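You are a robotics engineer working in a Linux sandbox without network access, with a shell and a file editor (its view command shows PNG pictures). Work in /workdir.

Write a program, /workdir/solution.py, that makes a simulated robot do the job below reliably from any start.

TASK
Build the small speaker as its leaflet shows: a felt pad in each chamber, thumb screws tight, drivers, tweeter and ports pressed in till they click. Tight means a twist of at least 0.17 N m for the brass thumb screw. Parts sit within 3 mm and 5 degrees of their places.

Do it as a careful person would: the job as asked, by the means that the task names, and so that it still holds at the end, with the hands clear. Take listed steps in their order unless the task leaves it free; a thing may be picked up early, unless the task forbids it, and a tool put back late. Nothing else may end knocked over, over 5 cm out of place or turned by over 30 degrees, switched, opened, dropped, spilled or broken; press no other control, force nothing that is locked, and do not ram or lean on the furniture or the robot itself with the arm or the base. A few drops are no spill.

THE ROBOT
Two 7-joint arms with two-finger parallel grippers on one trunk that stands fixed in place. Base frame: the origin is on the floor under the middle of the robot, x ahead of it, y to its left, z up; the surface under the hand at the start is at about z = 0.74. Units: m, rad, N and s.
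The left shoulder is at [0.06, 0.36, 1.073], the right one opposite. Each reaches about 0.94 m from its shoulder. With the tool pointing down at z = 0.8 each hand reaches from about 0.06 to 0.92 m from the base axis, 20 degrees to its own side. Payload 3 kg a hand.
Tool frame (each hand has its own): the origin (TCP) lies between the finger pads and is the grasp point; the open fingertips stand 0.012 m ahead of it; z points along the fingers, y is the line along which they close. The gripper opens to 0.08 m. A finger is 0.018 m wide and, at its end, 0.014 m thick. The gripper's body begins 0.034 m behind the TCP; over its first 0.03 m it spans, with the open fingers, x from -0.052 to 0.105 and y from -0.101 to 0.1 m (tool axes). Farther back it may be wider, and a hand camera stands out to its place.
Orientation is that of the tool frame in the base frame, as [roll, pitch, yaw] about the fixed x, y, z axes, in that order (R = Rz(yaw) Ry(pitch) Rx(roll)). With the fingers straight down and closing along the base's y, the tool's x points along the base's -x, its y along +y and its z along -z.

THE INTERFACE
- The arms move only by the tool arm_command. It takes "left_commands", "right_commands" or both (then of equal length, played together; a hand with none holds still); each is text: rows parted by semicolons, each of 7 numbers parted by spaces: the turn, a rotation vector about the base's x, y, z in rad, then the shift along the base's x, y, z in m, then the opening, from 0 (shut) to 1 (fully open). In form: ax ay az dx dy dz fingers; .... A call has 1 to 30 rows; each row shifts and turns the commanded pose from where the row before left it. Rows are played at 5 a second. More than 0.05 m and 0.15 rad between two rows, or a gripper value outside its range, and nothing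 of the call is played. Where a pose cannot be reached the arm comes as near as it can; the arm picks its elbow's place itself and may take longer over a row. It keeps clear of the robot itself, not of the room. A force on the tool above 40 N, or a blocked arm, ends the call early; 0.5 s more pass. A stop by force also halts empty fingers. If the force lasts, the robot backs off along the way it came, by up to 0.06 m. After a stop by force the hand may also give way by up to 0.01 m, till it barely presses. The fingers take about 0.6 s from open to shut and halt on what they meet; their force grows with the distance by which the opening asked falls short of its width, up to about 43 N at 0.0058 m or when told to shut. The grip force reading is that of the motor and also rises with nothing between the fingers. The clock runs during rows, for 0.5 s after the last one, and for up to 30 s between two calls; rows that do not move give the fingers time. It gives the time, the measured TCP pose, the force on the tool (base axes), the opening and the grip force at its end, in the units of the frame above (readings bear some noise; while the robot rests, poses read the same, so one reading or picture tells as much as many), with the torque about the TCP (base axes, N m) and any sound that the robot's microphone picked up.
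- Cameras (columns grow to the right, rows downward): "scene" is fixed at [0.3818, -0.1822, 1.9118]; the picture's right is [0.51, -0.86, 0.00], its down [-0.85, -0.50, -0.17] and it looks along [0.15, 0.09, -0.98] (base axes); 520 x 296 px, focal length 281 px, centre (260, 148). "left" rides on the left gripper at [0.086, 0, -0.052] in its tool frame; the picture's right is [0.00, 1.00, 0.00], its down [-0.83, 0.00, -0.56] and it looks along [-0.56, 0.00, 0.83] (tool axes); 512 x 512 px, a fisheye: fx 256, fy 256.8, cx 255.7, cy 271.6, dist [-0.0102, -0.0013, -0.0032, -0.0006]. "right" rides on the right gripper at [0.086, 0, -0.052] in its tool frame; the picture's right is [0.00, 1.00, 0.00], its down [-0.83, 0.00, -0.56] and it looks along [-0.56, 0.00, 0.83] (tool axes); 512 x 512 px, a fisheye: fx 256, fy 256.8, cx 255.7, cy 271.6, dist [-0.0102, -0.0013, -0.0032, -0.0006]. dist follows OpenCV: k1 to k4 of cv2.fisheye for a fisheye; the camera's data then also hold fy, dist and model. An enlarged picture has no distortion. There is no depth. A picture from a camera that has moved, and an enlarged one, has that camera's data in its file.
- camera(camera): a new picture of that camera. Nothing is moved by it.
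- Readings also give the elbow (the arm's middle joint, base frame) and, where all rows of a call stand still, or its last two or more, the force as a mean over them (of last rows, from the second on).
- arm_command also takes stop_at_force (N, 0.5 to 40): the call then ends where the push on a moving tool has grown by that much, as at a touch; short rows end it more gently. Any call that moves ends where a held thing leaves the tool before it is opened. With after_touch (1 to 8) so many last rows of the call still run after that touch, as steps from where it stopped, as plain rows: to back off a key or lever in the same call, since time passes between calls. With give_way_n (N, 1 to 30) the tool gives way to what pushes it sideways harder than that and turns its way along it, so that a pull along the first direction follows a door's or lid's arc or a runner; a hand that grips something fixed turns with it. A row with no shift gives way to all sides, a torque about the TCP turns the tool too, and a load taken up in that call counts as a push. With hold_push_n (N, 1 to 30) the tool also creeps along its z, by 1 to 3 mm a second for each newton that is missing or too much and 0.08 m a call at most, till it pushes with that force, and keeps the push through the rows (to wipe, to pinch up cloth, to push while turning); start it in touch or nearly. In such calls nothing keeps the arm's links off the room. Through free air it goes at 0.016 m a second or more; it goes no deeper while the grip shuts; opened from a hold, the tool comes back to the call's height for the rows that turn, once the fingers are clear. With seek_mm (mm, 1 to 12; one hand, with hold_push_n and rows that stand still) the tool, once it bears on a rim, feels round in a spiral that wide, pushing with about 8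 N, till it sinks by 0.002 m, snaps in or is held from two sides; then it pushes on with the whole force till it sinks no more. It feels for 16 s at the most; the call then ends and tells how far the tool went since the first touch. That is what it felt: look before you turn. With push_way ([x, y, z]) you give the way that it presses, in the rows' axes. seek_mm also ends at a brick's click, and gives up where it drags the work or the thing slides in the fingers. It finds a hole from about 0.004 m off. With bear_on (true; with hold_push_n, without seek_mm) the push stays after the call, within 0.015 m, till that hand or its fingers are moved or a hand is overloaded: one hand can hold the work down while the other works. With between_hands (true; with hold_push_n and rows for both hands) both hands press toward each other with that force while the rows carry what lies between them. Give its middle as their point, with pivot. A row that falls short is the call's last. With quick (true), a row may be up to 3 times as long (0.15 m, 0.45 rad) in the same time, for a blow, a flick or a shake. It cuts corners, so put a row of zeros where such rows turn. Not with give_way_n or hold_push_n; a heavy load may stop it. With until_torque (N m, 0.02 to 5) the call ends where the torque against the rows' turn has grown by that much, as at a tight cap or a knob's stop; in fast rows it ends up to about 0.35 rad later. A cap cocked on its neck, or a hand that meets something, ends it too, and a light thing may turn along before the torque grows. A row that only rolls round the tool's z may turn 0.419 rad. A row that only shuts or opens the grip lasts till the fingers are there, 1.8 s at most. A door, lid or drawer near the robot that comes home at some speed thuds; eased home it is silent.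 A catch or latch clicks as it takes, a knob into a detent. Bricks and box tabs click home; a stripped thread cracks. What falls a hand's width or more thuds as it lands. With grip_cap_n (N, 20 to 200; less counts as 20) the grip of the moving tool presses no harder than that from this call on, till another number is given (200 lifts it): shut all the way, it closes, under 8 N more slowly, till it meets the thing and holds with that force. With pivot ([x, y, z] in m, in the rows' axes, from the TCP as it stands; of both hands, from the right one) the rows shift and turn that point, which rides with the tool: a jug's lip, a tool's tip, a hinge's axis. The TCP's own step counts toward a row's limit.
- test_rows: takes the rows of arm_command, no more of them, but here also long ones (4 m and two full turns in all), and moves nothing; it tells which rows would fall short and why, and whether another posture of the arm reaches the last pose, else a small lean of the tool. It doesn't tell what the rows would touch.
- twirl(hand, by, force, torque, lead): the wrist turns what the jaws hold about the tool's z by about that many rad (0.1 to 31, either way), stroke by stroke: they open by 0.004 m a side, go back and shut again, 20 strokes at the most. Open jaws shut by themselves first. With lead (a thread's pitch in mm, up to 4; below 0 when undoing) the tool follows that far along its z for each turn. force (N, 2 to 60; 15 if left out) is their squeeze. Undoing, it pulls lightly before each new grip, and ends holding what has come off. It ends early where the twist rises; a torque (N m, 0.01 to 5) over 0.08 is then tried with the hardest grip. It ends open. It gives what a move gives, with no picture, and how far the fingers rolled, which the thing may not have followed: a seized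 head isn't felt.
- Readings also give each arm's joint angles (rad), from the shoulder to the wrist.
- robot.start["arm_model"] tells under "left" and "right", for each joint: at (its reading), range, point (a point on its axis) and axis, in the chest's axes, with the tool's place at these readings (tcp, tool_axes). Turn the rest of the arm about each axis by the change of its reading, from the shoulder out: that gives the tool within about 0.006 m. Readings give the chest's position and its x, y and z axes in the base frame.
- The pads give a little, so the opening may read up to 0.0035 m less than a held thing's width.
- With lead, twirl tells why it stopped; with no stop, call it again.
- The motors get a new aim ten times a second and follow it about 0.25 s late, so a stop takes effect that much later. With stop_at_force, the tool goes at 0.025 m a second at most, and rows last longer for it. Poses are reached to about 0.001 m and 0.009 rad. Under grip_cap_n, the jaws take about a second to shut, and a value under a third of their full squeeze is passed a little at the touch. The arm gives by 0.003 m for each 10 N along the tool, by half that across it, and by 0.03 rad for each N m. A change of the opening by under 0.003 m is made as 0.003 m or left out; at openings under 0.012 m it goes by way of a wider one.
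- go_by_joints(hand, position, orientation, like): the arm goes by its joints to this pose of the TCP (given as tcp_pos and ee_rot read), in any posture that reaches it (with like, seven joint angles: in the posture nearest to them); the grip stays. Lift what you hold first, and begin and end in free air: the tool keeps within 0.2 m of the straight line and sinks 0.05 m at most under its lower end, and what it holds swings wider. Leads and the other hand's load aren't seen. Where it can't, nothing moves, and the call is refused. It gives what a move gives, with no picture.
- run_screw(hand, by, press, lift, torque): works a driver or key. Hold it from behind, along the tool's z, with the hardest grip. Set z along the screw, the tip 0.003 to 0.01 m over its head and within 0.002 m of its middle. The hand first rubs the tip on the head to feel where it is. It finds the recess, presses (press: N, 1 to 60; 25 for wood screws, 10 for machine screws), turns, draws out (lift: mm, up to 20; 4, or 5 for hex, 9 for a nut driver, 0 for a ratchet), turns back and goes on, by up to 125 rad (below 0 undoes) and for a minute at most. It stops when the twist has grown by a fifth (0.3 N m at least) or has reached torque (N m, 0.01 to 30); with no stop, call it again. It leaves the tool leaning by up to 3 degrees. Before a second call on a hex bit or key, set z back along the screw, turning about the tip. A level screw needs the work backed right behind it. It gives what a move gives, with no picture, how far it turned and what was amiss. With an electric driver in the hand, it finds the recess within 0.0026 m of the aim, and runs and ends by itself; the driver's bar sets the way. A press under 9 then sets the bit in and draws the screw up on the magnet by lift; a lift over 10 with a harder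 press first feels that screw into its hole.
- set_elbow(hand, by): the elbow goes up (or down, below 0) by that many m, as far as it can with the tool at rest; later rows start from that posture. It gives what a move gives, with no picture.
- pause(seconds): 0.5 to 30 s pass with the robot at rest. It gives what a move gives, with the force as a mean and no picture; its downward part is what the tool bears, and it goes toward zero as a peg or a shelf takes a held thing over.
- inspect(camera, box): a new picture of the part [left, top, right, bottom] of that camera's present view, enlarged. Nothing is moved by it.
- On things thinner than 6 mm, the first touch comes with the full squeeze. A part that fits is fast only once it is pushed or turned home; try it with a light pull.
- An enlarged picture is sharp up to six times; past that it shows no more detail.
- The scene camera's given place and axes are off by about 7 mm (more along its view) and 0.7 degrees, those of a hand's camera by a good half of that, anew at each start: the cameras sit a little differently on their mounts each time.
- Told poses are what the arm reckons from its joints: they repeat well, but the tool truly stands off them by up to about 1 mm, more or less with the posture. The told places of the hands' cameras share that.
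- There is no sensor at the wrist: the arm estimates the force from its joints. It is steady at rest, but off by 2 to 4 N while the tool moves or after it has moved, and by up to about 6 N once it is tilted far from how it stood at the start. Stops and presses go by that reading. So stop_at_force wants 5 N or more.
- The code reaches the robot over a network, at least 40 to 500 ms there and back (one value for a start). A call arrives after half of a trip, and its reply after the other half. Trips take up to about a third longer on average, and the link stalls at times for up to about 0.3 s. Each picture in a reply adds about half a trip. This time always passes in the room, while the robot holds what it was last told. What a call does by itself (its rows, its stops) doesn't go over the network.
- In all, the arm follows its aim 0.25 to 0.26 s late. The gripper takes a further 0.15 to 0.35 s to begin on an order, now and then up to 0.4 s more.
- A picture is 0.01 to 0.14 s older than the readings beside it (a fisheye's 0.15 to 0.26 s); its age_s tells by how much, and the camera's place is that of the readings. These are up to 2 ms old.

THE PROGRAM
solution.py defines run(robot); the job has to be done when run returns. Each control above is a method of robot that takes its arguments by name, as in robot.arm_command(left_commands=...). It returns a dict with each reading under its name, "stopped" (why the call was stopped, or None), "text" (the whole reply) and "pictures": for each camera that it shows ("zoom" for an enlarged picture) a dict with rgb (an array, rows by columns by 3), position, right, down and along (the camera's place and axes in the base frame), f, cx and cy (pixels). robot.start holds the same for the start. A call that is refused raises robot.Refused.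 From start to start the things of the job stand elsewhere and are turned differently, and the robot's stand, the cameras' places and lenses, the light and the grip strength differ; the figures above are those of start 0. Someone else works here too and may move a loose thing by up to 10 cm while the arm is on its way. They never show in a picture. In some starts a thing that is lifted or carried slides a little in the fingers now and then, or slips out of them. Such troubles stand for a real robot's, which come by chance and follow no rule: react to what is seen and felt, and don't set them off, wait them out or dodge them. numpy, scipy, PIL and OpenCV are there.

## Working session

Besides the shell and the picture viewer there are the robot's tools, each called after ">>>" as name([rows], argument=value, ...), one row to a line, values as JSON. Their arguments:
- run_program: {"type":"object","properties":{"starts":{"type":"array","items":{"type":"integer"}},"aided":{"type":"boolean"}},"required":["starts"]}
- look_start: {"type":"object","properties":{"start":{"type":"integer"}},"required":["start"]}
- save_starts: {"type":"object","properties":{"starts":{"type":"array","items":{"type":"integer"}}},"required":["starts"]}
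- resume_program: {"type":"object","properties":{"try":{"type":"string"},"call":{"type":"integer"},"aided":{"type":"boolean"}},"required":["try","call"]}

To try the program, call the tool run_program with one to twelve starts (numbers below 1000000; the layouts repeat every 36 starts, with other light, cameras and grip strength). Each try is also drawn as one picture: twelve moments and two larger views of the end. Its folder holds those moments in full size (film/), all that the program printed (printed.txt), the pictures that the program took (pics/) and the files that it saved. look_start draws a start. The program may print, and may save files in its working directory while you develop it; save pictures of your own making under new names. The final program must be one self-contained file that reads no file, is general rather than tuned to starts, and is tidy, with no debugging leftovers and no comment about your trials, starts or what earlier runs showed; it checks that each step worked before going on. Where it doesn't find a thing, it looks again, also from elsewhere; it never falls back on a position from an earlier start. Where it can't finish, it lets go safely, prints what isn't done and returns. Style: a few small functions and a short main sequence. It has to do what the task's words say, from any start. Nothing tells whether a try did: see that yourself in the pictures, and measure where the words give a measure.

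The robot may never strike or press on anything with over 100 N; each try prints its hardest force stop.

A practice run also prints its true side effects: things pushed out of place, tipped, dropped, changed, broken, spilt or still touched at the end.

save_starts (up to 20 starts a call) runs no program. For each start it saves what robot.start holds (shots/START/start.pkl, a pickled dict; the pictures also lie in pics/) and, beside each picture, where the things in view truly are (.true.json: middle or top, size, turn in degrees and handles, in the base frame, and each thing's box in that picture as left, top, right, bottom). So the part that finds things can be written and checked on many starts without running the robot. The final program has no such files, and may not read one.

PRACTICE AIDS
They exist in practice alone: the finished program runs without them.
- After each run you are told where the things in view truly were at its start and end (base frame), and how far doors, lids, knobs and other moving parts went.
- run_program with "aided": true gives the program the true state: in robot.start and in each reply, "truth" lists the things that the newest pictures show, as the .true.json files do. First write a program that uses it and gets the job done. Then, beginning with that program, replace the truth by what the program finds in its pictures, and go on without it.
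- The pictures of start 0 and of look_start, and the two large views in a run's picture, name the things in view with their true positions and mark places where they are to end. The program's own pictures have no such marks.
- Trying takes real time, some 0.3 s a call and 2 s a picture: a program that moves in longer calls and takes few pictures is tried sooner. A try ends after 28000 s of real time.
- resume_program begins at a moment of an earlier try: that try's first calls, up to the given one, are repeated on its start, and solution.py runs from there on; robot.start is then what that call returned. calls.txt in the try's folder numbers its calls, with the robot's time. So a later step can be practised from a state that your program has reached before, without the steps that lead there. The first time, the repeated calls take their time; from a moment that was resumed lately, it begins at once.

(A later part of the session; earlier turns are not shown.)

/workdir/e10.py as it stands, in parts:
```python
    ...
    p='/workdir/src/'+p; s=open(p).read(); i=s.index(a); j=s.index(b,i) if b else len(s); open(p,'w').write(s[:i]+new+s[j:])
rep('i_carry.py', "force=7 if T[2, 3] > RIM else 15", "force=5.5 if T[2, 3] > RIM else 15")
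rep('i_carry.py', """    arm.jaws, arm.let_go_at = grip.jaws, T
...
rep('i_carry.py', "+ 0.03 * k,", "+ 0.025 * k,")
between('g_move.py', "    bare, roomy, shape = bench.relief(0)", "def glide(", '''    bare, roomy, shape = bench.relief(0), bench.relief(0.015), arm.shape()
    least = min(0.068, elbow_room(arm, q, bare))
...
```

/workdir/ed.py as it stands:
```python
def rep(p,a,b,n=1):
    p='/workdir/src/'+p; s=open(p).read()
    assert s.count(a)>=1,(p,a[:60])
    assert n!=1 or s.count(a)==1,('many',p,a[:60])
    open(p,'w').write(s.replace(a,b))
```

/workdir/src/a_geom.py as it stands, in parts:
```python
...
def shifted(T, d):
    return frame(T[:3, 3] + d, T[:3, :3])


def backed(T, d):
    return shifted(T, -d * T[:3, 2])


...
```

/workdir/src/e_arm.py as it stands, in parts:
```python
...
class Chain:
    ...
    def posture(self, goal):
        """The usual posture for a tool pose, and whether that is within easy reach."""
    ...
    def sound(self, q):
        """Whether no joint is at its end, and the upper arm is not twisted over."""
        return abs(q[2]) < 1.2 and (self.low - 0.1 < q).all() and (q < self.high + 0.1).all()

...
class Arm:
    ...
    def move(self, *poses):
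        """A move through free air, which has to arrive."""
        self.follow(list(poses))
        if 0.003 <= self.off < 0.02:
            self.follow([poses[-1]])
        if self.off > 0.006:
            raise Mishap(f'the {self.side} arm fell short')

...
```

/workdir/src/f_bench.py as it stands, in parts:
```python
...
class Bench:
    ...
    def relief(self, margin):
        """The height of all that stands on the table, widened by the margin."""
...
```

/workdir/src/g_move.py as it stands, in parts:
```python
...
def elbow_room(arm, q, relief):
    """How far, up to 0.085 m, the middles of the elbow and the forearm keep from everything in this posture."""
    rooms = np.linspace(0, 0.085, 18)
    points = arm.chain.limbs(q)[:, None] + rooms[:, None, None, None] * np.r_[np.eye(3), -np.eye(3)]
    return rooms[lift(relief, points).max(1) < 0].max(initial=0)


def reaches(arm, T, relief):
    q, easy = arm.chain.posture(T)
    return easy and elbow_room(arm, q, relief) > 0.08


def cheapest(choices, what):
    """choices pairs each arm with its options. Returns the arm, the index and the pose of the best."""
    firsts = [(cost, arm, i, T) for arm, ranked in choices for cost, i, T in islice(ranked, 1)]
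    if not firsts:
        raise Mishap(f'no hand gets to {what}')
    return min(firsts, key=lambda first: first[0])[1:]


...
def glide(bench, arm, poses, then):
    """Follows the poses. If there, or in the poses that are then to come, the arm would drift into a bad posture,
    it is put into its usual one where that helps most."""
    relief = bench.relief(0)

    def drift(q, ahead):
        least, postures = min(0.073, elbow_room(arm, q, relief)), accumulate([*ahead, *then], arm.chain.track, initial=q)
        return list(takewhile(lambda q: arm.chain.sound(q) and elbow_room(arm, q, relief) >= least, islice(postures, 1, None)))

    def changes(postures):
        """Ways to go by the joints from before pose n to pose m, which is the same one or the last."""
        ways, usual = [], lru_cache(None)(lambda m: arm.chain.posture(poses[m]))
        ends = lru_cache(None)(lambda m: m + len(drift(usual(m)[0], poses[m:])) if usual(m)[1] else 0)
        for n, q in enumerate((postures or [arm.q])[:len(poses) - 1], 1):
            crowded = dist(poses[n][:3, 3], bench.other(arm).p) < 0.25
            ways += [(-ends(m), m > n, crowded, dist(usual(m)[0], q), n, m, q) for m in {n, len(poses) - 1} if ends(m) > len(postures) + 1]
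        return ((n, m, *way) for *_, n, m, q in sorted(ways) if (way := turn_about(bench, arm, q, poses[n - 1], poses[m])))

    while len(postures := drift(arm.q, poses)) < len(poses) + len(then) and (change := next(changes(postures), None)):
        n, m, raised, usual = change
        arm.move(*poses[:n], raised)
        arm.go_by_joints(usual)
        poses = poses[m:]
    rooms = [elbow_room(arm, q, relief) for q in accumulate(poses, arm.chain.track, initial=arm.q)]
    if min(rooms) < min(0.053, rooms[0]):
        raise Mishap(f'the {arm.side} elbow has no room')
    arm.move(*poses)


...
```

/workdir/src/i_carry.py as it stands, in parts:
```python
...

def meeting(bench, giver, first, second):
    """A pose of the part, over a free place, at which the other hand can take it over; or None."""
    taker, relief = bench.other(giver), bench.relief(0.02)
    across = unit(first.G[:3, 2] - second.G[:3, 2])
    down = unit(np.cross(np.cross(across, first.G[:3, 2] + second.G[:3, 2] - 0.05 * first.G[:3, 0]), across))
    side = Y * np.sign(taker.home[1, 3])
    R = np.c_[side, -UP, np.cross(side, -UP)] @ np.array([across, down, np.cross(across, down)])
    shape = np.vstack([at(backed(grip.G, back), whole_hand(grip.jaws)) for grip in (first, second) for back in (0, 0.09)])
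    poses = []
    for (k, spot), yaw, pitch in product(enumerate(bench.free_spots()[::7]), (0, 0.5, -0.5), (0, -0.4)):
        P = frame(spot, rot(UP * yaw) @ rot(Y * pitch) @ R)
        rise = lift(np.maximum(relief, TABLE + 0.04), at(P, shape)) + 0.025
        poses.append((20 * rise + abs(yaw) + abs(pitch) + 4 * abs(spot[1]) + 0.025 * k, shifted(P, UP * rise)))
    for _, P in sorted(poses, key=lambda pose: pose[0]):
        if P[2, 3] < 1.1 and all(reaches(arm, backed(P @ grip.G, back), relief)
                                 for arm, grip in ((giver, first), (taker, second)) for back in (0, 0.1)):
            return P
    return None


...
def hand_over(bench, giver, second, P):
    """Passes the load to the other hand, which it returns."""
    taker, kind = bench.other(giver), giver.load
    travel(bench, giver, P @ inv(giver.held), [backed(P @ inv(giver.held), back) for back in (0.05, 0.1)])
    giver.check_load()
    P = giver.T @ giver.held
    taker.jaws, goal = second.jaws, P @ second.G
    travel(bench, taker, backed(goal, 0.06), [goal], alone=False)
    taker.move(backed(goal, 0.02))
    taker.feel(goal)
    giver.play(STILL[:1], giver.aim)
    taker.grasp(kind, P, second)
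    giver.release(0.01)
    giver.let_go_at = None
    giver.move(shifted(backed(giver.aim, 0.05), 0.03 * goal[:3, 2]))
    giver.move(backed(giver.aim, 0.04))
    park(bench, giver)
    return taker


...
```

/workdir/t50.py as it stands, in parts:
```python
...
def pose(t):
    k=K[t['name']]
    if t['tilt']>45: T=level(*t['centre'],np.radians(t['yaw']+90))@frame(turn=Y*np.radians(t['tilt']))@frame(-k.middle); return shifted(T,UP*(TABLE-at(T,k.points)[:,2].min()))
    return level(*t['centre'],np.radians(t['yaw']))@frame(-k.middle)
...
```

```bash
cd /workdir && cat src/h_look.py src/j_steps.py
```

```text
# ---------------------------------------------------------------- finding things

def look_from(bench, eye, yaw=PI, arms=None):
    """A view from as near the given place as a hand camera gets."""
    steps = (0, 0.04, -0.04, 0.08, -0.08, 0.12, -0.12, 0.17, -0.17, 0.22, -0.22, 0.28, -0.28, -0.35)
    poses = [tool(eye + (x, y, z - 0.052), yaw) @ frame(-X * 0.086) for x, y, z in product(steps, steps, (0, 0.05))]
    costs = [30 * dist(at(T, (0.086, 0, -0.052)), eye) for T in poses]
    arm, _, T = cheapest([(arm, options(bench, arm, poses, [arm.shape()] * len(poses), costs, margin=0.03))
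                          for arm in arms or bench.arms], 'a place to look from')
    travel(bench, arm, T)
    return arm, arm.look()


def look_round(bench, spot):
    """Three views of the spot from different sides."""
    eye = np.r_[spot[:2], max(spot[2] + 0.2, 0.99)]
    arm, first = look_from(bench, eye - (0.1, 0, 0))
    return [first] + [look_from(bench, eye + (0.01, y, 0), arms=[arm])[1] for y in (0.07, -0.07)]


def survey(bench):
    """Views of the whole table; each survey takes them from other places."""
    shift = np.random.default_rng(len(bench.views)).uniform(-0.04, 0.04, 3) * bool(bench.views)
    views = []
    for arm, (a, b) in zip(bench.arms, ((0.36, 0.1), (-0.36, -0.1))):
        for x, y in ((0.34, a), (0.64, a), (0.64, b), (0.34, b)):
            views.append(look_from(bench, shift + (x, y, 1.1), arms=[arm])[1])
        points = grid(level(0.55, 0, TABLE), (0.2, 0.42), 0.01)
        arm.camera.wood = np.median(np.vstack([v.sample(v.tint, points)[v.sample(v.clear, points) > 0.99] for v in views[-4:]]), 0)
    bench.views = bench.views[-8:] + views
    return views


def calibrate(bench, arm):
    """Finds the cabinet and, from three sides of it, how the camera sits on its mount."""
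    middle, outward = bench.cabinet[:3, 3], heading(bench.cabinet[:3, 3] - arm.chain.points[0])
    views = [look_from(bench, at(tool(middle + UP * 0.13, outward + yaw), (0.07, 0, -0.052)), outward + yaw, [arm])[1]
             for yaw in (3.6, 1.8, 0.1)]
    guess = next(CABINET.guesses(views, level(*middle[:2], TABLE), 0.14), bench.cabinet)

    def place(x, sunk):
        arm.camera.mount = x[3:] + [0, 0, sunk, 0, 0, 0]
        for view in views:
            view.settle()
        return guess @ level(x[0], x[1], 0, x[2])

    spread = [0.02, 0.02, 0.05, 0.004, 0.004, 0.008, 0.004, 0.004, 0.004]
    x, share, sunk = max(((*fit_edges(views, CABINET.edges, lambda x: place(x, sunk), spread, 0.006), sunk)
                          for sunk in (-0.012, -0.006, 0, 0.006)), key=lambda fit: fit[1])
    bench.cabinet = place(x, sunk)
    if share < CABINET.good:
        raise Mishap('the cabinet was not made out')


def align_arms(bench):
    """Calibrates both cameras, and makes the left arm's readings agree with the right's on where the cabinet is."""
    left, right = bench.arms
    calibrate(bench, right)
    first = bench.cabinet
    calibrate(bench, left)
    if np.linalg.norm(gap := first[:3, 3] - bench.cabinet[:3, 3]) < 0.005:  # or else someone has moved it
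        bench.cabinet, left.camera.offset = first, left.camera.offset + gap
        left.play(STILL)


def best_found(kind, found, n=1):
    if len(found) < n or found[n - 1][0] < 0.45:
        raise Mishap(f'the {kind.name} was not found')
    return [T for _, T in found[:n]]


def learn_bench(bench):
    """Looks the table over and finds the big things on it."""
    bench.cabinet, bench.blocks, bench.tall, bench.leads = None, [], [], {}
    views, table, half = survey(bench), level(0.63, 0, TABLE), (0.38, 0.5)
    bench.cabinet = next(CABINET.guesses(views, table, half))
    align_arms(bench)
    for view in views:
        view.settle()
    for y in (0, 0.7):  # this kit's leaflet and its neighbour's
        leaflet, = best_found(LEAFLET, find(LEAFLET, bench.masked(views), level(0.86, y, TABLE), (0.12, 0.25)))
        bench.tall += easel(level(*leaflet[:2, 3], TABLE, heading(leaflet[:3, 0])))
    bench.high[1] = leaflet[1, 3] - 0.17
    baffle, = best_found(BAFFLE, find(BAFFLE, bench.masked(views), shifted(table, UP * 0.022), half))
    bench.leads[BAFFLE] = [baffle]
    bench.blocks.append((shifted(baffle, -UP * 0.012), (0.048, 0.055)))
    a, b = best_found(BRACE, [(merit, T) for merit, T in find(BRACE, bench.masked(views), table, half) if T[2, 2] > 0.9], 2)
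    bench.leads[BRACE] = [a, b]
    bench.blocks.append((level(*(a[:2, 3] + b[:2, 3]) / 2, TABLE + 0.027, heading(a[:3, 0])), (0.065, 0.05)))
    bench.blocks += [(T, HOLDER.high[:2]) for merit, T in find(HOLDER, bench.masked(views), table, half)[:1] if merit > HOLDER.good]
    bench.see_clutter(views)
    bench.see_edges()
    bench.foreign = widened(1.0 * (bench.clutter & (MAP[..., 1] > leaflet[1, 3] - 0.31)), 0.006) > 0


def locate(bench, kind):
    """The pose of a loose part of this kind: where one was last seen, or else anywhere on the table."""
    for leniency in (1, 0.85, 0.7, 0.55):
        if not bench.leads.get(kind):
            views = survey(bench) if kind in bench.leads else bench.views[-8:]
            found = bench.search(kind, views, np.array([0.6, 0, TABLE]), 0.7)
            bench.leads[kind] = [T for merit, T in found[:5] if merit > 0.5 * leniency * kind.good]
        while bench.leads[kind]:
            spot = at(bench.leads[kind].pop(0), kind.middle)
            views = look_round(bench, spot)
            for merit, T in bench.search(kind, views, spot, 0.13):
                middle = at(T, kind.middle)
                if merit > leniency * kind.good and all(dist(middle, at(known, kind.middle)) > 0.015 for known in bench.leads[kind]):
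                    bench.see_clutter([view.without(at(T, 1.25 * (kind.points - kind.middle) + kind.middle)) for view in views])
                    bench.clutter[np.linalg.norm(MAP[..., :2] - middle[:2], axis=2) < min(kind.size, 0.04) + 0.006] = False
                    return T
    raise Missing(f'no loose {kind.name} was found')


def sight(bench, arm):
    """Finds the speaker afresh from where the hand is. If it cannot, it looks from higher up and returns False."""
    kind, old = BAFFLE if bench.closed else CABINET, level(*bench.cabinet[:2, 3], RIM, heading(bench.cabinet[:3, 0]))
    views = [arm.look().without(*bench.parts())]
    T, merit = max((kind.fit(views, shifted(old, 0.004 * way), FLAT) for way in (0 * X, X, -X, Y, -Y)), key=lambda fit: fit[1])
    if merit > 0.55:
        bench.cabinet = T
        return True
    views = [look_from(bench, old[:3, 3] + UP * 0.24, heading(arm.T[:3, 0]), [arm])[1]]
    guesses = [old, *CABINET.guesses(views, level(*old[:2, 3], TABLE), 0.14)]
    T, merit = max((kind.fit(views, guess, FLAT) for guess in guesses), key=lambda fit: fit[1])
    if merit > 0.55:
        bench.cabinet = T @ level(0, 0, 0, PI * (T[:3, 0] @ old[:3, 0] < 0))
    return False


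# ---------------------------------------------------------------- fitting a part

def line_up(bench, arm, seat, gap):
    """Brings the load this far over the seat and looks at both. Tells whether it can go down from there."""
    kind, planned = arm.load, arm.held
    over = lambda: shifted(bench.cabinet @ seat @ inv(planned), UP * (depth(kind, seat) + gap))
    aside = (UP * 0.07 - unit(over()[:3, 0] * [1, 1, 0]) * 0.08) * (kind is BAFFLE)  # so as to see past it
    travel(bench, arm, shifted(over(), aside))
    if not sight(bench, arm):
        return False
    if kind is BAFFLE:
        arm.move(over())
    return arm.check_load() and angle(planned[:3, 2], arm.held[:3, 2]) < 0.12


def lower(bench, arm, target, entry):
    """Feels the load down to the target, from the height at which it enters. Tells whether it got there."""
    kind, seated = arm.load, target @ inv(arm.held)
    rise = max(lift(bench.relief(0.003), at(seated, whole_hand(round(arm.loose, 3)))), 0)
    end = shifted(seated, UP * (rise + (0.004 if kind is FELT else -0.003)))  # the jaws must open above the braces to let felt go
    home = lambda: (arm.T @ arm.held)[2, 3] - target[2, 3] - rise < max(0.005, 0.2 * entry)
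    arm.move(shifted(seated, UP * max(entry, rise)))
    arm.feel(end)
    if not home() and kind is not FELT:
        arm.play(STILL, hold_push_n=8, seek_mm=4, push_way=[0, 0, -1])
        if not home():
            arm.feel(shifted(arm.aim, UP * (end[2, 3] - arm.p[2])))
        if home() and isinstance(kind, Round):  # it may only have given way in the fingers
            arm.check_load(ground=RIM)
    return home() and angle((arm.T @ arm.held)[:3, 2], UP) < 0.15


def insert(bench, arm, seats):
    """Sets the load into the handiest of the seats and lets go. After two misses it aims a little off."""
    kind, offs = arm.load, cycle((0, 0, 0.002, -0.002))
    for gap in np.linspace(0.019, 0.037, 7):
        _, _, seat = next(placings(bench, arm, kind, arm.held, arm.loose, seats), (0, 0, None))
        if seat is None:
            raise Mishap(f'no hand gets to a seat for the {kind.name}')
        if line_up(bench, arm, seat, gap):
            target = shifted(bench.cabinet @ seat, next(offs) * unit(arm.T[:3, 0] * [1, 1, 0]))
            if lower(bench, arm, target, depth(kind, seat) + 0.004):
                return arm.release()
    raise Mishap(f'the {kind.name} does not go into its seat')


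def hover(bench, kind, seat, jaws, point):
    """Brings a hand over the point of the seated part and checks that the part is there.

    Returns the arm and its pose with the fingertips at that point."""
    for _ in range(3):
        poses = [tool(at(bench.cabinet @ seat, point) + UP * 0.012, yaw) for yaw in compass(24)]
        costs = lambda arm: [3 * dist(at(T, X * 0.086)[:2], bench.cabinet[:2, 3]) + dist(T, arm.T) for T in poses]
        arm, i, _ = cheapest([(arm, options(bench, arm, poses, [whole_hand(jaws)] * 24, costs(arm), 0.004))
                              for arm in bench.arms], f'the seat of the {kind.name}')
        arm.jaws = 0.07
        travel(bench, arm, shifted(poses[i], UP * 0.05))
        if kind is BAFFLE or sight(bench, arm):
            break
    T = bench.cabinet @ seat
    free = FLAT * [0.01 if kind is BRACE else 1, 1, 1, 1, 1, 1]
    seen, merit = kind.fit([arm.zoom(kind, T).without(*bench.parts())], T, free, about=T, ground=RIM)
    if merit < (0.3 if isinstance(kind, Plate) else 0.6) or dist(seen[:3, 3], T[:3, 3]) > (0.012 if kind is BAFFLE else 0.004):
        raise Mishap(f'the {kind.name} is not in its seat')
    arm.jaws = jaws
    goal = frame(at(seen if kind is BAFFLE else T, point) + UP * 0.012, poses[i][:3, :3])
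    arm.move(shifted(goal, UP * 0.02), shifted(goal, UP * 0.02))
    return arm, goal


def press(bench, kind, seat):
    """Presses on the part's rim with the fingertips till it is home; those that click have to."""
    jaws = {DRIVER: 0.05, TWEETER: 0.028}.get(kind, 0.0)
    arm, goal = hover(bench, kind, seat, jaws, X * 0.033 * (kind is BAFFLE))
    arm.feel(shifted(goal, -UP * 0.008), force=6)
    if not -0.003 < arm.p[2] - goal[2, 3] < 0.008:
        raise Mishap(f'the {kind.name} is not in its seat')
    for force in (12, 22, 30) if isinstance(kind, Round) else (10,):
        arm.play(STILL * 5, hold_push_n=force)
        if 'snap' in arm.text:
            return
    if abs(arm.p[2] - goal[2, 3]) > 0.003:
        raise Mishap(f'the {kind.name} does not go home')


def tighten(bench, kind, seat):
    """Turns the screw in till the twist on it is well over the 0.17 N m that count as tight."""
    arm, goal = hover(bench, kind, seat, 0.034, -UP * 0.01)
    arm.feel(goal)
    for _ in range(5):
        arm.call('twirl', hand=arm.side, by=31, force=60, torque=0.22, lead=0.8)
        if 'torque asked for' in arm.text:
            return
    raise Mishap(f'the {kind.name} does not tighten')


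def check_chamber(bench, kind, seat):
    """Looks that a felt pad lies on the chamber's floor."""
    floor = shifted(bench.cabinet @ seat, -UP * kind.length)
    _, view = look_from(bench, np.r_[floor[:2, 3], 0.98])
    found = find(kind, bench.masked([view], FLOOR), floor, 0.035)
    if not any(merit > 0.35 and T[2, 2] > 0.9 and abs(at(inv(floor), at(T, kind.middle))[0]) < 0.035 for merit, T in found):
        raise Mishap(f'the {kind.name} is not in its chamber')


# ---------------------------------------------------------------- the job

LEAFLET_STEPS = [  # the part, its seats in the cabinet's frame, and what finishes and checks it there
    (BRACE, [level(x, 0, -0.015, PI / 2) for x in (0.0385, -0.0385)], press),
    (FELT, [level(x, 0, -0.071) for x in (0.085, 0, -0.085)], check_chamber),
    (BAFFLE, [frame()], press),
    (SCREW, [level(x, y, 0.019) for x, y in SCREW_SEATS], tighten),
    (DRIVER, [level(x, 0, 0.01) for x in (0.074, -0.074)], press),
    (TWEETER, [level(0, 0, 0.01)], press),
    (PORT, [level(x, 0, 0.008) for x in (0.1275, -0.1275)], press)]


def free_hands(bench):
    """Lays down what is held and takes the hands up."""
    for arm in sorted(bench.arms, key=lambda arm: arm.load is not None):
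        try:
            if arm.load:
                lay_down(bench, arm)
        except Mishap:
            if arm.load:
                arm.feel(shifted(arm.aim, UP * (TABLE - arm.p[2])), force=6)
                arm.release()
        if arm.p[2] < 1:
            arm.follow([backed(arm.aim, 0.05)])


def install(bench, kind, seats, finish):
    """Fills the seats with parts of this kind; what goes wrong is tried again."""
    seats = list(seats)
    for _ in range(len(seats) + 12):
        for arm in bench.arms:
            arm.let_go_at = None
        try:
            insert(bench, fetch(bench, kind, seats), seats)
        except Mishap as why:
            print(f'Trying again, as {why}.')
            free_hands(bench)
        for T in [arm.let_go_at for arm in bench.arms if arm.let_go_at is not None][:1]:
            i = int(np.argmin([dist(at(bench.cabinet, seat[:3, 3])[:2], T[:2, 3]) for seat in seats]))
            if dist(at(bench.cabinet, seats[i][:3, 3])[:2], T[:2, 3]) < 0.05 and finished(bench, kind, seats[i], finish):
                bench.fitted.append((kind, seats.pop(i)))
            else:
                bench.leads[kind].insert(0, T)
        if not seats:
            return
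    raise Missing(f'a {kind.name} could not be fitted')


def finished(bench, kind, seat, finish):
    try:
        finish(bench, kind, seat)
        bench.closed |= kind is BAFFLE
        return True
    except Mishap as why:
        print(f'Trying again, as {why}.')
        free_hands(bench)
        return False


def retry(step, *arguments):
    for _ in range(3):
        try:
            return step(*arguments)
        except Mishap as why:
            failure = why
    raise Missing(failure)


def run(robot):
    bench = Bench([Arm(robot, 'left'), Arm(robot, 'right')])
    try:
        retry(learn_bench, bench)
        for kind, seats, finish in LEAFLET_STEPS:
            install(bench, kind, seats, finish)
        print('The speaker is built.')
    except (Missing, Mishap) as why:
        left = [f'{len(seats) - sum(k is kind for k, _ in bench.fitted)} x {kind.name}' for kind, seats, _ in LEAFLET_STEPS]
        print(f'Not finished, as {why}. Still to fit: {", ".join(item for item in left if item[0] != "0")}.')
        free_hands(bench)
    for arm in bench.arms:
        with suppress(Mishap):
            park(bench, arm)
```

```bash
cd /workdir && cat src/z_dev.py && cat fake.py && cat lq.sh lg.sh
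```

```text
# ======== dev only
import pickle, functools, traceback
np.set_printoptions(precision=4, suppress=True, linewidth=220)
LOG = open('log.txt', 'w')
def log(*a):
    print(*a, file=LOG, flush=True)
SPY = None
TN = {'felt pad': 'felt', 'thumb screw': 'brass thumb screw', 'driver': 'cone driver', 'tweeter': 'dome tweeter', 'port': 'port tube', 'brace': 'window brace', 'baffle': 'small baffle', 'cabinet': 'speaker cabinet'}
class Spy:
    def __init__(s, robot, n=0):
        s._r = robot; s.start = robot.start; s.Refused = robot.Refused; s.n = n; s.truth = robot.start.get('truth', []); s.all = {}; s.truths = {}
    def __getattr__(s, name):
        if name.startswith('_'): raise AttributeError(name)
        def f(**kw):
            s.n += 1
            opts = {k: v for k, v in kw.items() if not k.endswith('_commands') and k not in ('like', 'orientation', 'position', 'hand')}
            try: r = getattr(s._r, name)(**kw)
            except s.Refused as e:
                log(f'  #{s.n} {name} {opts} REFUSED {e}'); raise
            if name in ('camera', 'inspect'):
                s.truth = r.get('truth', []); s.truths[s.n] = s.truth; pickle.dump(s.truths, open('truths.pkl', 'wb'))
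                for t in s.truth: s.all[t['name'], tuple(t['centre'])] = t
                log(f'  #{s.n} {name} {kw["camera"]}'); return r
            extra = [l for l in r['text'].split('\n') if not l.startswith(('left_', 'right_', 'chest', 'time_s', 'left joints', 'right joints', 'stops so far'))]
            hs = [h for h in ('left', 'right') if kw.get('hand') == h or h + '_commands' in kw]
            extra = [l.split('; the commanded')[0].replace('the force on the tool changed by as much as was asked', 'TOUCH') for l in extra]
            rows = sum(v.count(';') + 1 for k, v in kw.items() if k.endswith('_commands'))
            st = ' '.join(f"{h[0].upper()} p{r[h+'_tcp_pos']} F{r[h+'_ft_force']} w{r[h+'_opening']} q7 {r[h+'_joint angles'][6]}" for h in hs if h + '_tcp_pos' in r)
            log(f"  #{s.n} {name[:5]}{rows or ''} t{r.get('time_s')} {st} {opts or ''} {extra or ''}".replace(', ', ',') + ' || ' + ' '.join(str(r.get(h + '_joint angles')) + ' || rot' + str(r.get(h + '_ee_rot')) + ' g' + str(r.get(h + '_gripper_force')) + ' M' + str(r.get(h + '_wrist_torque')) for h in hs))
            return r
        return f
def show(T):
    return f"{T[:3,3].round(4)} yaw {np.degrees(heading(T[:3,0])):.1f} tilt {np.degrees(angle(T[:3,2],UP)):.0f}"
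def vs(kind, T):
    c = at(T, kind.middle); tt = [t for t in SPY.truth if TN.get(kind.name, '?') in t['name'] and 'rack' not in t['name']]
    if not tt: return ''
    t = min(tt, key=lambda t: dist(t['centre'], c))
    return f"[err {np.round((c - t['centre']) * 1000, 1)} true tilt {t['tilt']} yaw {t['yaw']}]"
def wrap_fn(owner, name, after=None, before=None):
    fn = owner[name] if isinstance(owner, dict) else getattr(owner, name)
    @functools.wraps(fn)
    def g(*a, **k):
        t0 = time.process_time()
        if before: log(f'> {name}', before(*a, **k))
        try: r = fn(*a, **k)
        except (Mishap, Missing) as e:
            if not getattr(e, 'told', 0): log(f'!! {name}: {e}'); e.told = 1
            raise
        if after: log(f'< {name} {time.process_time() - t0:.0f}s', after(r, *a, **k))
        return r
    owner.__setitem__(name, g) if isinstance(owner, dict) else setattr(owner, name, g)
KINDS = {k.name: k for k in (BRACE, FELT, BAFFLE, SCREW, DRIVER, TWEETER, PORT)}
def save_state(b, tag):
    d = dict(b.__dict__); d.pop('arms'); d['views'] = []
    d['leads'] = {k.name: v for k, v in b.leads.items()}; d['fitted'] = [(k.name, s) for k, s in b.fitted]
    pickle.dump(dict(bench=d, cams=[(a.camera.mount, a.camera.wood) for a in b.arms], offset=b.arms[0].camera.offset, start=FIRST, n=SPY.n, truth=list(SPY.all.values())), open(f'state_{tag}.pkl', 'wb'))
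def load_state(b, st):
    d = dict(st['bench']); d['leads'] = {KINDS[k]: v for k, v in d['leads'].items()}; d['fitted'] = [(KINDS[k], s) for k, s in d['fitted']]
    b.__dict__.update(d)
    for a, (m, w) in zip(b.arms, st['cams']): a.camera.mount, a.camera.wood = m, w
    b.arms[0].camera.offset = st.get('offset', np.zeros(3))
G = globals()
lean = lambda T: f"lean {np.degrees(angle(T[:3,2],-UP)):.0f} cam {np.degrees(heading(T[:3,0])):.0f}"
wrap_fn(G, 'calibrate', after=lambda r, b, a, *_: f"{a.side} {a.camera.mount} {show(b.cabinet)} {vs(CABINET, b.cabinet)}")
wrap_fn(G, 'best_found', before=lambda k, f, n=1: f"{k.name} {[(round(float(m), 2), show(T)) for m, T in f[:n + 1]]}")
wrap_fn(G, 'learn_bench', after=lambda r, b: f"low {b.low} blocks {[show(T) for T, _ in b.blocks]}")
wrap_fn(Bench, 'search', after=lambda r, b, k, *a: f"{k.name} " + ' | '.join(f"{m:.2f} {T[:3,3].round(3)} t{np.degrees(angle(T[:3,2],UP)):.0f}" for m, T in r[:6]))
wrap_fn(G, 'locate', after=lambda T, b, k: f"{show(T)} {vs(k, T)}")
wrap_fn(G, 'plan', after=lambda r, b, k, T, s: f"{r[0].side} final {r[1].final} w {r[1].width} {lean(T @ r[1].G)}" + (f" meet {r[2][1][:3,3].round(3)} giver {lean(r[2][1] @ r[1].G)} taker {lean(r[2][1] @ r[2][0].G)}" if r[2] else ''))
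wrap_fn(G, 'fetch', before=lambda b, k, s: (save_state(b, SPY.n), f"===== {k.name} ({len(s)} to go) after call {SPY.n}")[1])
wrap_fn(G, 'sight', after=lambda r, b, a: f"{r} {show(b.cabinet)} {vs(BAFFLE if b.closed else CABINET, b.cabinet)}")
wrap_fn(Arm, 'check_load', after=lambda r, a, *_, **k: f"{r} held {a.held[:3,3].round(4)} z {a.held[:3,2].round(3)} {vs(a.load, a.T @ a.held)}")
wrap_fn(G, 'slide', after=lambda r, v, o, T, a: f"merit {r[1]:.2f} moved {np.round((inv(a) @ r[0] - inv(a) @ T)[:3,3] * 1000, 1)} turned {np.degrees(angle(r[0][:3,2], T[:3,2])):.0f}")
wrap_fn(Arm, 'go_by_joints', before=lambda a, q: f'{a.side} {a.q} -> {q}')
wrap_fn(G, 'glide')
wrap_fn(G, 'align_arms', after=lambda r, b: b.arms[0].camera.offset)
wrap_fn(G, 'lower', after=lambda r, b, a, T, e: f"{r} part {(a.T @ a.held)[:3,3].round(4)} target {T[:3,3].round(4)}")
wrap_fn(Plate, 'in_hand', after=lambda r, k, v, T, a, g: f"merit {r[1]:.2f} moved {np.round((inv(a) @ r[0] - inv(a) @ T)[:3,3] * 1000, 1)} turned {np.degrees(angle(r[0][:3,2], T[:3,2])):.0f}")
wrap_fn(Arm, 'grasp', after=lambda r, a, k, T, g: f"held {a.held[:3,3].round(4)} z {a.held[:3,2].round(3)}")
for n in ('insert', 'hand_over', 'lay_down', 'free_hands', 'survey'): wrap_fn(G, n, before=lambda *a: '')
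wrap_fn(G, 'finished', before=lambda b, k, s, f: s[:3, 3], after=lambda r, *a: r)
for cls in (Round, Plate):
    def logged(fit):
        def g(self, views, T, free, *a, **k):
            r = fit(self, views, T, free, *a, **k)
            who = traceback.extract_stack(limit=2)[0].name
            if who in ('pick', 'sight', 'hover'): log(f"  fit {who} {self.name} merit {r[1]:.2f} moved {np.round((r[0][:3,3] - T[:3,3]) * 1000, 1)} turned {np.degrees(rotvec(r[0][:3,:3] @ T[:3,:3].T)).round(1)} {vs(self, r[0])}")
            return r
        return g
    cls.fit = logged(cls.fit)
class Abort(Exception): pass
LIMIT = [7]
def count(fn):
    def g(*a):
        LIMIT[0] -= 1
        if LIMIT[0] < 0: save_state(a[0], SPY.n); raise Abort()
        return fn(*a)
    return g
free_hands = count(free_hands)
def progress(fn):
    def g(*a):
        r = fn(*a)
        if r: LIMIT[0] = 6
        return r
    return g
finished = progress(finished)
real_run = run
def run(robot):
    global SPY, FIRST
    SPY = Spy(robot); FIRST = robot.start
    try: dev_run(SPY)
    except Abort: print('ABORT')
    except Exception:
        log(traceback.format_exc()); print(traceback.format_exc()[-120:])
dev_run = real_run
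from t50 import *
import lib, types
G=lib.__dict__
class Fake:
    class Refused(Exception): pass
    def __init__(s,b):
        s.b=b; s.q={a.side:a.chain.posture(a.home)[0] for a in b.arms}; s.ch={a.side:a.chain for a in b.arms}; s.w=dict(left=.08,right=.08)
        s.aim={k:s.ch[k].forward(q)[0] for k,q in s.q.items()}; s.reset()
        for a in b.arms: a.robot=s; a.load=None; a.note(s.reply())
    def reset(s): s.room=1; s.hand=1; s.joints=0; s.rows=0; s.unsound=0
    def reply(s):
        r=dict(stopped=None,text='snap torque asked for')
        for a in s.b.arms:
            k=a.side; T=s.ch[k].forward(s.q[k])[0]
            r.update({k+'_tcp_pos':T[:3,3],k+'_ee_rot':Rotation.from_matrix(T[:3,:3]).as_euler('xyz'),k+'_joint angles':s.q[k],k+'_opening':max(s.w[k],a.width if a.load else 0)})
        return r
    def watch(s,k):
        a=s.b.arms[k=='right']; s.room=min(s.room,s.ch[k].limbs(s.q[k])[:,1].min()-s.b.low[1]); s.unsound+=not s.ch[k].sound(s.q[k])
        s.hand=min(s.hand,at(s.ch[k].forward(s.q[k])[0],a.shape())[:,1].min()-s.b.low[1])
    def arm_command(s,left_commands=None,right_commands=None,**o):
        k='left' if left_commands else 'right'
        for row in (left_commands or right_commands).split(';'):
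            v=np.array(row.split(),float); A=s.aim[k]; s.aim[k]=frame(A[:3,3]+v[3:6],rot(v[:3])@A[:3,:3]); s.w[k]=v[6]*.08
            c=s.ch[k]; s.q[k]=np.clip(c.track(s.q[k],s.aim[k]),c.low-[.12,.12,.12,.2,.12,.12,.4],c.high+[.12]*6+[.4] if 0 else c.high+np.array([.12]*6+[.4])); s.watch(k); s.rows+=1
        T=s.ch[k].forward(s.q[k])[0]
        if dist(T,s.aim[k])>0.003: s.aim[k]=T
        return s.reply()
    def go_by_joints(s,hand,like,**k):
        s.q[hand]=np.array(like); s.aim[hand]=s.ch[hand].forward(s.q[hand])[0]; s.watch(hand); s.joints+=1; return s.reply()
    def twirl(s,**k): return s.reply()
def grasp(self,kind,T,grip):
    self.set_jaws(0); self.load,self.held,self.width=kind,inv(self.T)@T,grip.width or grip.jaws-.009; self.loose=min((grip.width or grip.jaws)+.01,.08)
class Blank:
    def without(s,*a): return s
Arm.grasp=grasp; Arm.zoom=lambda s,k,T:Blank(); Arm.look=lambda s:Blank(); Arm.check_load=lambda s,ground=0:True; G['sight']=lambda b,a:True
Round.fit=Plate.fit=lambda s,v,T,*a,**k:(T,1)
def job(b,F,k,T):
    b.leads={BRACE:[],BAFFLE:[],k:[]}; b.closed=k not in(FELT,BAFFLE); out=[]; F.reset(); seats=SEATS[k][:2]
    b.clutter[np.linalg.norm(MAP[...,:2]-at(T,k.middle)[:2],axis=2)<min(k.size,.04)+0.018]=False
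    try:
        for _ in range(3):
            look_round(b,at(T,k.middle)); arm,g,ps=plan(b,k,T,seats); out.append(arm.side[0]+('F' if g.final else 'P' if ps else 'L')); pick(b,arm,k,T,g)
            if ps: out.append(f'y{ps[1][1,3]:.2f}z{ps[1][2,3]:.2f}'); arm=hand_over(b,arm,*ps)
            if ps or g.final:
                insert(b,arm,seats)
                if k is not FELT: hover(b,k,seats[0],0.03,0*X)
                break
            lay_down(b,arm); T=arm.let_go_at
            if k is not FELT and isinstance(k,Round):
                T=level(*at(T,k.middle),heading(T[:3,2]))@frame(turn=Y*k.tilts[0])@frame(-k.middle); T=shifted(T,UP*(TABLE-at(T,k.points)[:,2].min()))
    except Mishap as e:
        out.append('!! '+str(e))
        for a in b.arms: a.load=None; a.jaws=.08
    bad=F.room<0.068 or F.hand<0.008 or F.unsound or '!!' in out[-1]
    return bad,f"{k.name[:6]} {' '.join(out)} j{F.joints}"+(f" ROOM {F.room:.3f} hand {F.hand:.3f} uns{F.unsound}" if bad else '')
if __name__=='__main__':
  for s in map(int,sys.argv[1:]):
    b=bench_of(s); F=Fake(b); t0=time.time()
    R=[job(b,F,K[t['name']],pose(t)) for t in sorted(things(s),key=lambda t:list(K).index(t['name']) if t['name'] in K else 9) if t['name'] in K]
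    for a in b.arms: park(b,a)
    print(s,f'{time.time()-t0:.0f}s',' | '.join(r[1] for r in R if r[0] or 'P' in r[1] or 'L' in r[1] or not r[1].endswith('j0')),flush=True)
#!/bin/sh
# quiet log: without plain moves
/workdir/lg.sh "$@" | grep -v "^  #[0-9]* a[0-9]* [^{[]*\[[^]]*\] F\[[^]]*\] w[0-9.]* q7 [-0-9.]* *$" | grep -v "^> check_load\|^< sight\|^> free_h\|^> insert\|^    \|^< grasp" | sed 's/ turned \[[^]]*\]//; s/true tilt/tt/'
#!/bin/sh
# lg.sh run start [from [to]] : compact log
sed 's/ || .*//' /workdir/runs/$1_start$2/log.txt | grep -v "^ *[~^]\|^  File\|camera \(left\|right\)$\|inspect \(left\|right\)$" | sed "s/'//g; s/stop_at_force/saf/g; s/arm_c/a/" | awk -v a="${3:-0}" -v b="${4:-99999}" '{ if (match($0,/^  #[0-9]+/)) n=substr($0,4,RLENGTH-3)+0; if (n>=a && n<=b) print }' | cut -c1-${W:-260}
```

```bash
cd /workdir && cat > e30.py <<'EOF'
from ed import rep
rep('g_move.py', '''def cheapest(choices, what):''', '''def drift(arm, q, poses, relief):
    """The postures that the arm takes from q on through the poses, as long as they are good ones."""
    least, postures = min(0.073, elbow_room(arm, q, relief)), accumulate(poses, arm.chain.track, initial=q)
    return list(takewhile(lambda q: arm.chain.sound(q) and elbow_room(arm, q, relief) >= least, islice(postures, 1, None)))


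def cheapest(choices, what):''')
rep('g_move.py', '''    relief = bench.relief(0)

    def drift(q, ahead):
        least, postures = min(0.073, elbow_room(arm, q, relief)), accumulate([*ahead, *then], arm.chain.track, initial=q)
        return list(takewhile(lambda q: arm.chain.sound(q) and elbow_room(arm, q, relief) >= least, islice(postures, 1, None)))

''', '''    relief = bench.relief(0)
    onward = lambda q, ahead: drift(arm, q, [*ahead, *then], relief)

''')
rep('g_move.py', 'len(drift(usual(m)[0], poses[m:]))', 'len(onward(usual(m)[0], poses[m:]))')
rep('g_move.py', 'postures := drift(arm.q, poses)', 'postures := onward(arm.q, poses)')
rep('i_carry.py', '''def meeting(bench''', '''def retreat(giving, taking):
    """The poses through which the giving hand draws back from the taking one."""
    return [shifted(backed(giving, back), 0.6 * min(back, 0.05) * taking[:3, 2]) for back in (0.017, 0.034, 0.05, 0.07, 0.09)]


def meeting(bench''')
rep('i_carry.py', '''    for _, P in sorted(poses, key=lambda pose: pose[0]):
        if P[2, 3] < 1.1 and all(reaches(arm, backed(P @ grip.G, back), relief)
                                 for arm, grip in ((giver, first), (taker, second)) for back in (0, 0.1)):
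            return P
''', '''    for _, P in sorted(poses, key=lambda pose: pose[0]):
        giving, taking = P @ first.G, P @ second.G
        if P[2, 3] < 1.1 and all(reaches(arm, backed(T, back), relief) for arm, T in ((giver, giving), (taker, taking)) for back in (0, 0.1)):
            if len(drift(giver, giver.chain.posture(giving)[0], way := retreat(giving, taking), relief)) == len(way):
                return P
''')
rep('i_carry.py', "[backed(P @ inv(giver.held), back) for back in (0.05, 0.1)])", "retreat(P @ inv(giver.held), P @ second.G))")
rep('i_carry.py', '''    giver.move(shifted(backed(giver.aim, 0.05), 0.03 * goal[:3, 2]))
    giver.move(backed(giver.aim, 0.04))
''', '''    giver.move(*retreat(giver.aim, goal))
''')
EOF
python3 e30.py && ./build.sh && cat lib.py | head -30 && (python3 fake.py 14 0 & python3 fake.py 11 17; wait)
```

```text
1638 solution.py
import glob,json,pickle,sys,os,warnings
from PIL import Image
for f in sorted(glob.glob('/workdir/src/[a-w]_*.py')): exec(compile(open(f).read(),f,'exec'))
np.set_printoptions(precision=4, suppress=True, linewidth=220)
def load(f):
    f=f.replace('.png','')
    p=json.load(open(f+'.json')); p['rgb']=np.array(Image.open(f+'.png').convert('RGB')); return p
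def show(T):
    return f"{T[:3,3].round(4)} yaw {np.degrees(heading(T[:3,0])):.2f} z {T[:3,2].round(3)}"
def tile(ims,cols,out='m.png'):
    w=max(i.shape[1] for i in ims);h=max(i.shape[0] for i in ims)
    W=np.zeros((h*((len(ims)+cols-1)//cols),w*cols,3),np.uint8)
    for k,i in enumerate(ims):
        if i.ndim==2: i=np.dstack([i]*3)
        W[h*(k//cols):h*(k//cols)+i.shape[0],w*(k%cols):w*(k%cols)+i.shape[1]]=np.clip(i,0,255)
    Image.fromarray(W).save(out)
def crop(v,rgb,point,half,n=100):
    "upright crop + function that maps 3d points into it"
    T=along(point,point-v.eye); im=cv2.remap(rgb,*[a.astype(np.float32).copy() for a in np.moveaxis(v.project(grid(T,half,half/n)),-1,0)],cv2.INTER_CUBIC)
    f=dist(point,v.eye)*n/half
    def to(P):
        c=(P-v.eye)@T[:3,:3]; return c[:,:2]/c[:,2:]*f+n
    return im,to

import re
class Run:
    "views and bench of a logged run, by call number"
    def __init__(s,run,start):
        s.d=f'/workdir/runs/{run:03d}_start{start}/' ; s.log=open(s.d+'log.txt').read().split('\n')
        fs=[f for f in sorted(glob.glob(s.d+'pics/*.png'),key=lambda f:int(os.path.basename(f).split('_')[0])) if not os.path.basename(f).startswith('000_')]
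11 36s thumb  rP y0.22z0.87 j2 | thumb  rP y0.22z0.87 j4 | thumb  rP y0.22z0.87 j2 | thumb  rP y-0.16z0.87 j5 | driver rF j1 | tweete rF j1 | port rP y-0.14z0.88 j3 | port !! no hand gets to the port j1 ROOM 0.136 hand 0.054 uns0
14 66s thumb  rL lP !! the left arm fell short j6 ROOM 0.128 hand 0.056 uns6 | thumb  rP y0.10z0.87 j2 | thumb  rL lP y0.10z0.87 j3 | thumb  rL rP y0.10z0.87 j3 | driver rF j3 | port rP y0.00z0.88 j3 | port rL rP y0.00z0.87 j4
17 58s thumb  rL lP y0.00z0.87 j2 | thumb  rP y0.02z0.87 j0 | thumb  rP y0.00z0.87 j1 | thumb  rL rP y0.00z0.87 j7 | driver rF j3 | driver rF j1 | port rL rP y-0.08z0.88 j2 | port rP y-0.02z0.88 j3
0 42s thumb  rP y0.08z0.87 j8 | thumb  rP y0.08z0.87 j3 | thumb  rP y0.00z0.87 j5 | thumb  rP y0.00z0.87 j5 | driver rF j1 | driver rF j1 | port rP y0.00z0.88 j2 | port rP y0.00z0.87 j3
```

```bash
cd /workdir && grep -h "< plan.*meet" runs/022_start*/log.txt | sed 's/.*s \(left\|right\) .* meet/\1/' | awk '{print $1,$2,$3,$4}' | sort | uniq -c | sort -k1nr | head -30; cat t50.py; cat fake2.py; grep "port" runs/022_start11/log.txt | grep "search" | cut -c1-150 | head; grep -A3 "===== port" runs/022_start11/log.txt | cut -c1-100 | head -3; grep "< plan\|< locate" runs/022_start11/log.txt | tail -8 | cut -c1-200
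```

```text
      6 right [ 0.48 -0.22
      5 right [ 0.42 -0.1
      2 left [0.66 0.2 0.872]
      2 right [ 0.42 -0.14
      2 right [ 0.42 -0.18
      2 right [ 0.46 -0.22
      2 right [ 0.64 -0.14
      2 right [ 0.66 -0.2
      2 right [0.42 0. 0.876]
      2 right [0.42 0.08 0.873]
      1 left [ 0.42 -0.04
      1 left [ 0.42 -0.28
      1 left [ 0.44 -0.1
      1 left [ 0.48 -0.2
      1 left [ 0.48 -0.24
      1 left [0.42 0.02 0.872]
      1 left [0.42 0.1 0.873]
      1 left [0.44 0. 0.876]
      1 left [0.44 0. 0.879]
      1 right [ 0.42 -0.08
      1 right [ 0.42 -0.12
      1 right [ 0.42 -0.2
      1 right [ 0.42 -0.22
      1 right [ 0.42 -0.26
      1 right [ 0.44 -0.2
      1 right [ 0.44 -0.22
      1 right [ 0.44 -0.24
      1 right [ 0.44 -0.26
      1 right [ 0.46 -0.12
      1 right [ 0.46 -0.2
from lib import *
from tr import things
K={'felt pad':FELT,'brass thumb screw':SCREW,'cone driver':DRIVER,'dome tweeter':TWEETER,'port tube':PORT,'small baffle':BAFFLE}
SEATS={k:s for k,s,_ in LEAFLET_STEPS}
def pose(t):
    k=K[t['name']]
    if t['tilt']>45: T=level(*t['centre'],np.radians(t['yaw']+90))@frame(turn=Y*np.radians(t['tilt']))@frame(-k.middle); return shifted(T,UP*(TABLE-at(T,k.points)[:,2].min()))
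    return level(*t['centre'],np.radians(t['yaw']))@frame(-k.middle)
def bench_of(s):
    d=[x for x in sorted(glob.glob(f'runs/0[12]*_start{s}')) if glob.glob(x+'/state_[0-9]*.pkl')][-1]
    return Run(int(d[5:8]),s).at(0)
def tell(b,k,T):
    b=copy(b); b.clutter=b.clutter.copy(); b.leads=dict(b.leads); b.leads[k]=[]; b.leads[BRACE]=[]
    if k not in (FELT,): b.leads[BAFFLE]=[]; b.closed=k is not BAFFLE
    b.clutter[np.linalg.norm(MAP[...,:2]-at(T,k.middle)[:2],axis=2)<min(k.size,.04)+0.018]=False
    t0=time.time()
    try: arm,g,ps=plan(b,k,T,SEATS[k])
    except Mishap: return 'NONE'
    P=T@g.G; hold=at(inv(g.G),k.middle)*1000
    return f"{arm.side[0]} {'final' if g.final else 'pass' if ps else 'rough' if not g.width else 'relay'} lean{np.degrees(angle(P[:3,2],-UP)):.0f} w{arm.chain.stretch(P):.3f}"+(f" jaws{g.jaws} mid{hold.round().astype(int).tolist()} {time.time()-t0:.0f}s" if not g.width else '')
if __name__=='__main__':
  for s in map(int,sys.argv[1:]):
    b=bench_of(s); out=[]
    for t in things(s):
        if t['name'] in K:
            c=np.array(t['centre']); r=min(np.hypot(c[0]-.06,c[1]-y) for y in(.36,-.36)); res=tell(b,K[t['name']],pose(t))
            if r>0.79 or res[2:6] not in ('fina','pass'): out.append(f"{t['name'].split()[-1]} r{r:.3f} yaw{t['yaw']:.0f}: {res}")
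    print(s,' | '.join(out),flush=True)
from fake import *
import traceback
s=int(sys.argv[1]); b=bench_of(s); F=Fake(b); LOGS=[]
BAD=lambda l: l and (' uns 0' not in l or float(l.split('room ')[1][:5])<0.068 or float(l.split('hand ')[1][:6])<0.008)
og=G['glide']
def glide(bench,arm,poses,then):
    who=[f.name for f in traceback.extract_stack()[-5:-2]]; r0=(F.room,F.hand,F.unsound,F.joints); F.room=F.hand=1; q0=arm.q.round(2)
    try: og(bench,arm,poses,then)
    finally:
        g=poses[-1]; LOGS.append(f"{who} {arm.side} n{len(poses)} to {g[:3,3].round(3)} lean{np.degrees(angle(g[:3,2],-UP)):.0f}>{np.degrees(heading(g[:3,2])):.0f} cam{np.degrees(heading(g[:3,0])):.0f} room {F.room:.3f} hand {F.hand:.3f} uns {F.unsound-r0[2]} j{F.joints-r0[3]} {q0}->{arm.q.round(2)}")
        F.room=min(F.room,r0[0]); F.hand=min(F.hand,r0[1])
G['glide']=glide
for t in sorted(things(s),key=lambda t:list(K).index(t['name']) if t['name'] in K else 9):
    if t['name'] in K:
        LOGS.clear(); bad,txt=job(b,F,K[t['name']],pose(t))
        if bad and sys.argv[2] in txt: print(txt); print('\n'.join(l for p,l in zip(LOGS[1:]+[''],LOGS) if BAD(l) or BAD(p))); break
< search 8s port 0.69 [ 0.808 -0.321  0.758] t83 | 0.65 [ 0.902 -0.241  0.758] t83 | 0.62 [0.612 0.561 0.791] t0 | 0.37 [0.726 0.04  0.777] t0 | 0.26 
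< search 2s port 0.90 [ 0.809 -0.322  0.758] t83 | 0.79 [ 0.901 -0.243  0.758] t83 | -0.01 [ 0.777 -0.31   0.758] t83 | -0.09 [ 0.778 -0.237  0.758] t
< search 1s port 0.85 [ 0.902 -0.242  0.758] t83
< search 2s port 0.82 [ 0.661 -0.138  0.758] t83 | 0.16 [0.591 0.05  0.758] t83 | 0.01 [0.586 0.047 0.74 ] t180
> fetch ===== port (2 to go) after call 472
< search 8s port 0.69 [ 0.808 -0.321  0.758] t83 | 0.65 [ 0.902 -0.241  0.758] t83 | 0.62 [0.612 0.5
  #473 arm_c25 t1778.2 R p[0.8099,-0.3398,0.9285] F[-0.1,0.0,1.0] w0.0283 q7 0.066   || [-0.038, 0.7
< locate 12s [ 0.5916 -0.438   0.7665] yaw 0.0 tilt 0 [err [-0.4  0.   0.2] true tilt 0 yaw -121.0]
< plan 0s right final True w 0.046 lean 0 cam 180
< locate 11s [ 0.8086 -0.322   0.7578] yaw 173.9 tilt 83 [err [ 0.6 -0.7 -0.3] true tilt 83 yaw -47.0]
< plan 0s right final False w 0.024 lean 12 cam -50 meet [ 0.6   -0.18   0.863] giver lean 38 cam -90 taker lean 38 cam 109
< locate 3s [ 0.9018 -0.2424  0.7578] yaw -134.9 tilt 83 [err [-0.4  1.1 -0.3] true tilt 83 yaw 6.0]
< plan 0s right final False w 0.034 lean 43 cam 53
< locate 4s [ 0.6611 -0.1383  0.7578] yaw -48.0 tilt 83 [err [ 0.4  0.7 -0.3] true tilt 83 yaw 11.0]
< plan 1s right final False w 0.024 lean 9 cam 100 meet [ 0.64  -0.14   0.865] giver lean 38 cam -90 taker lean 38 cam 90
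```

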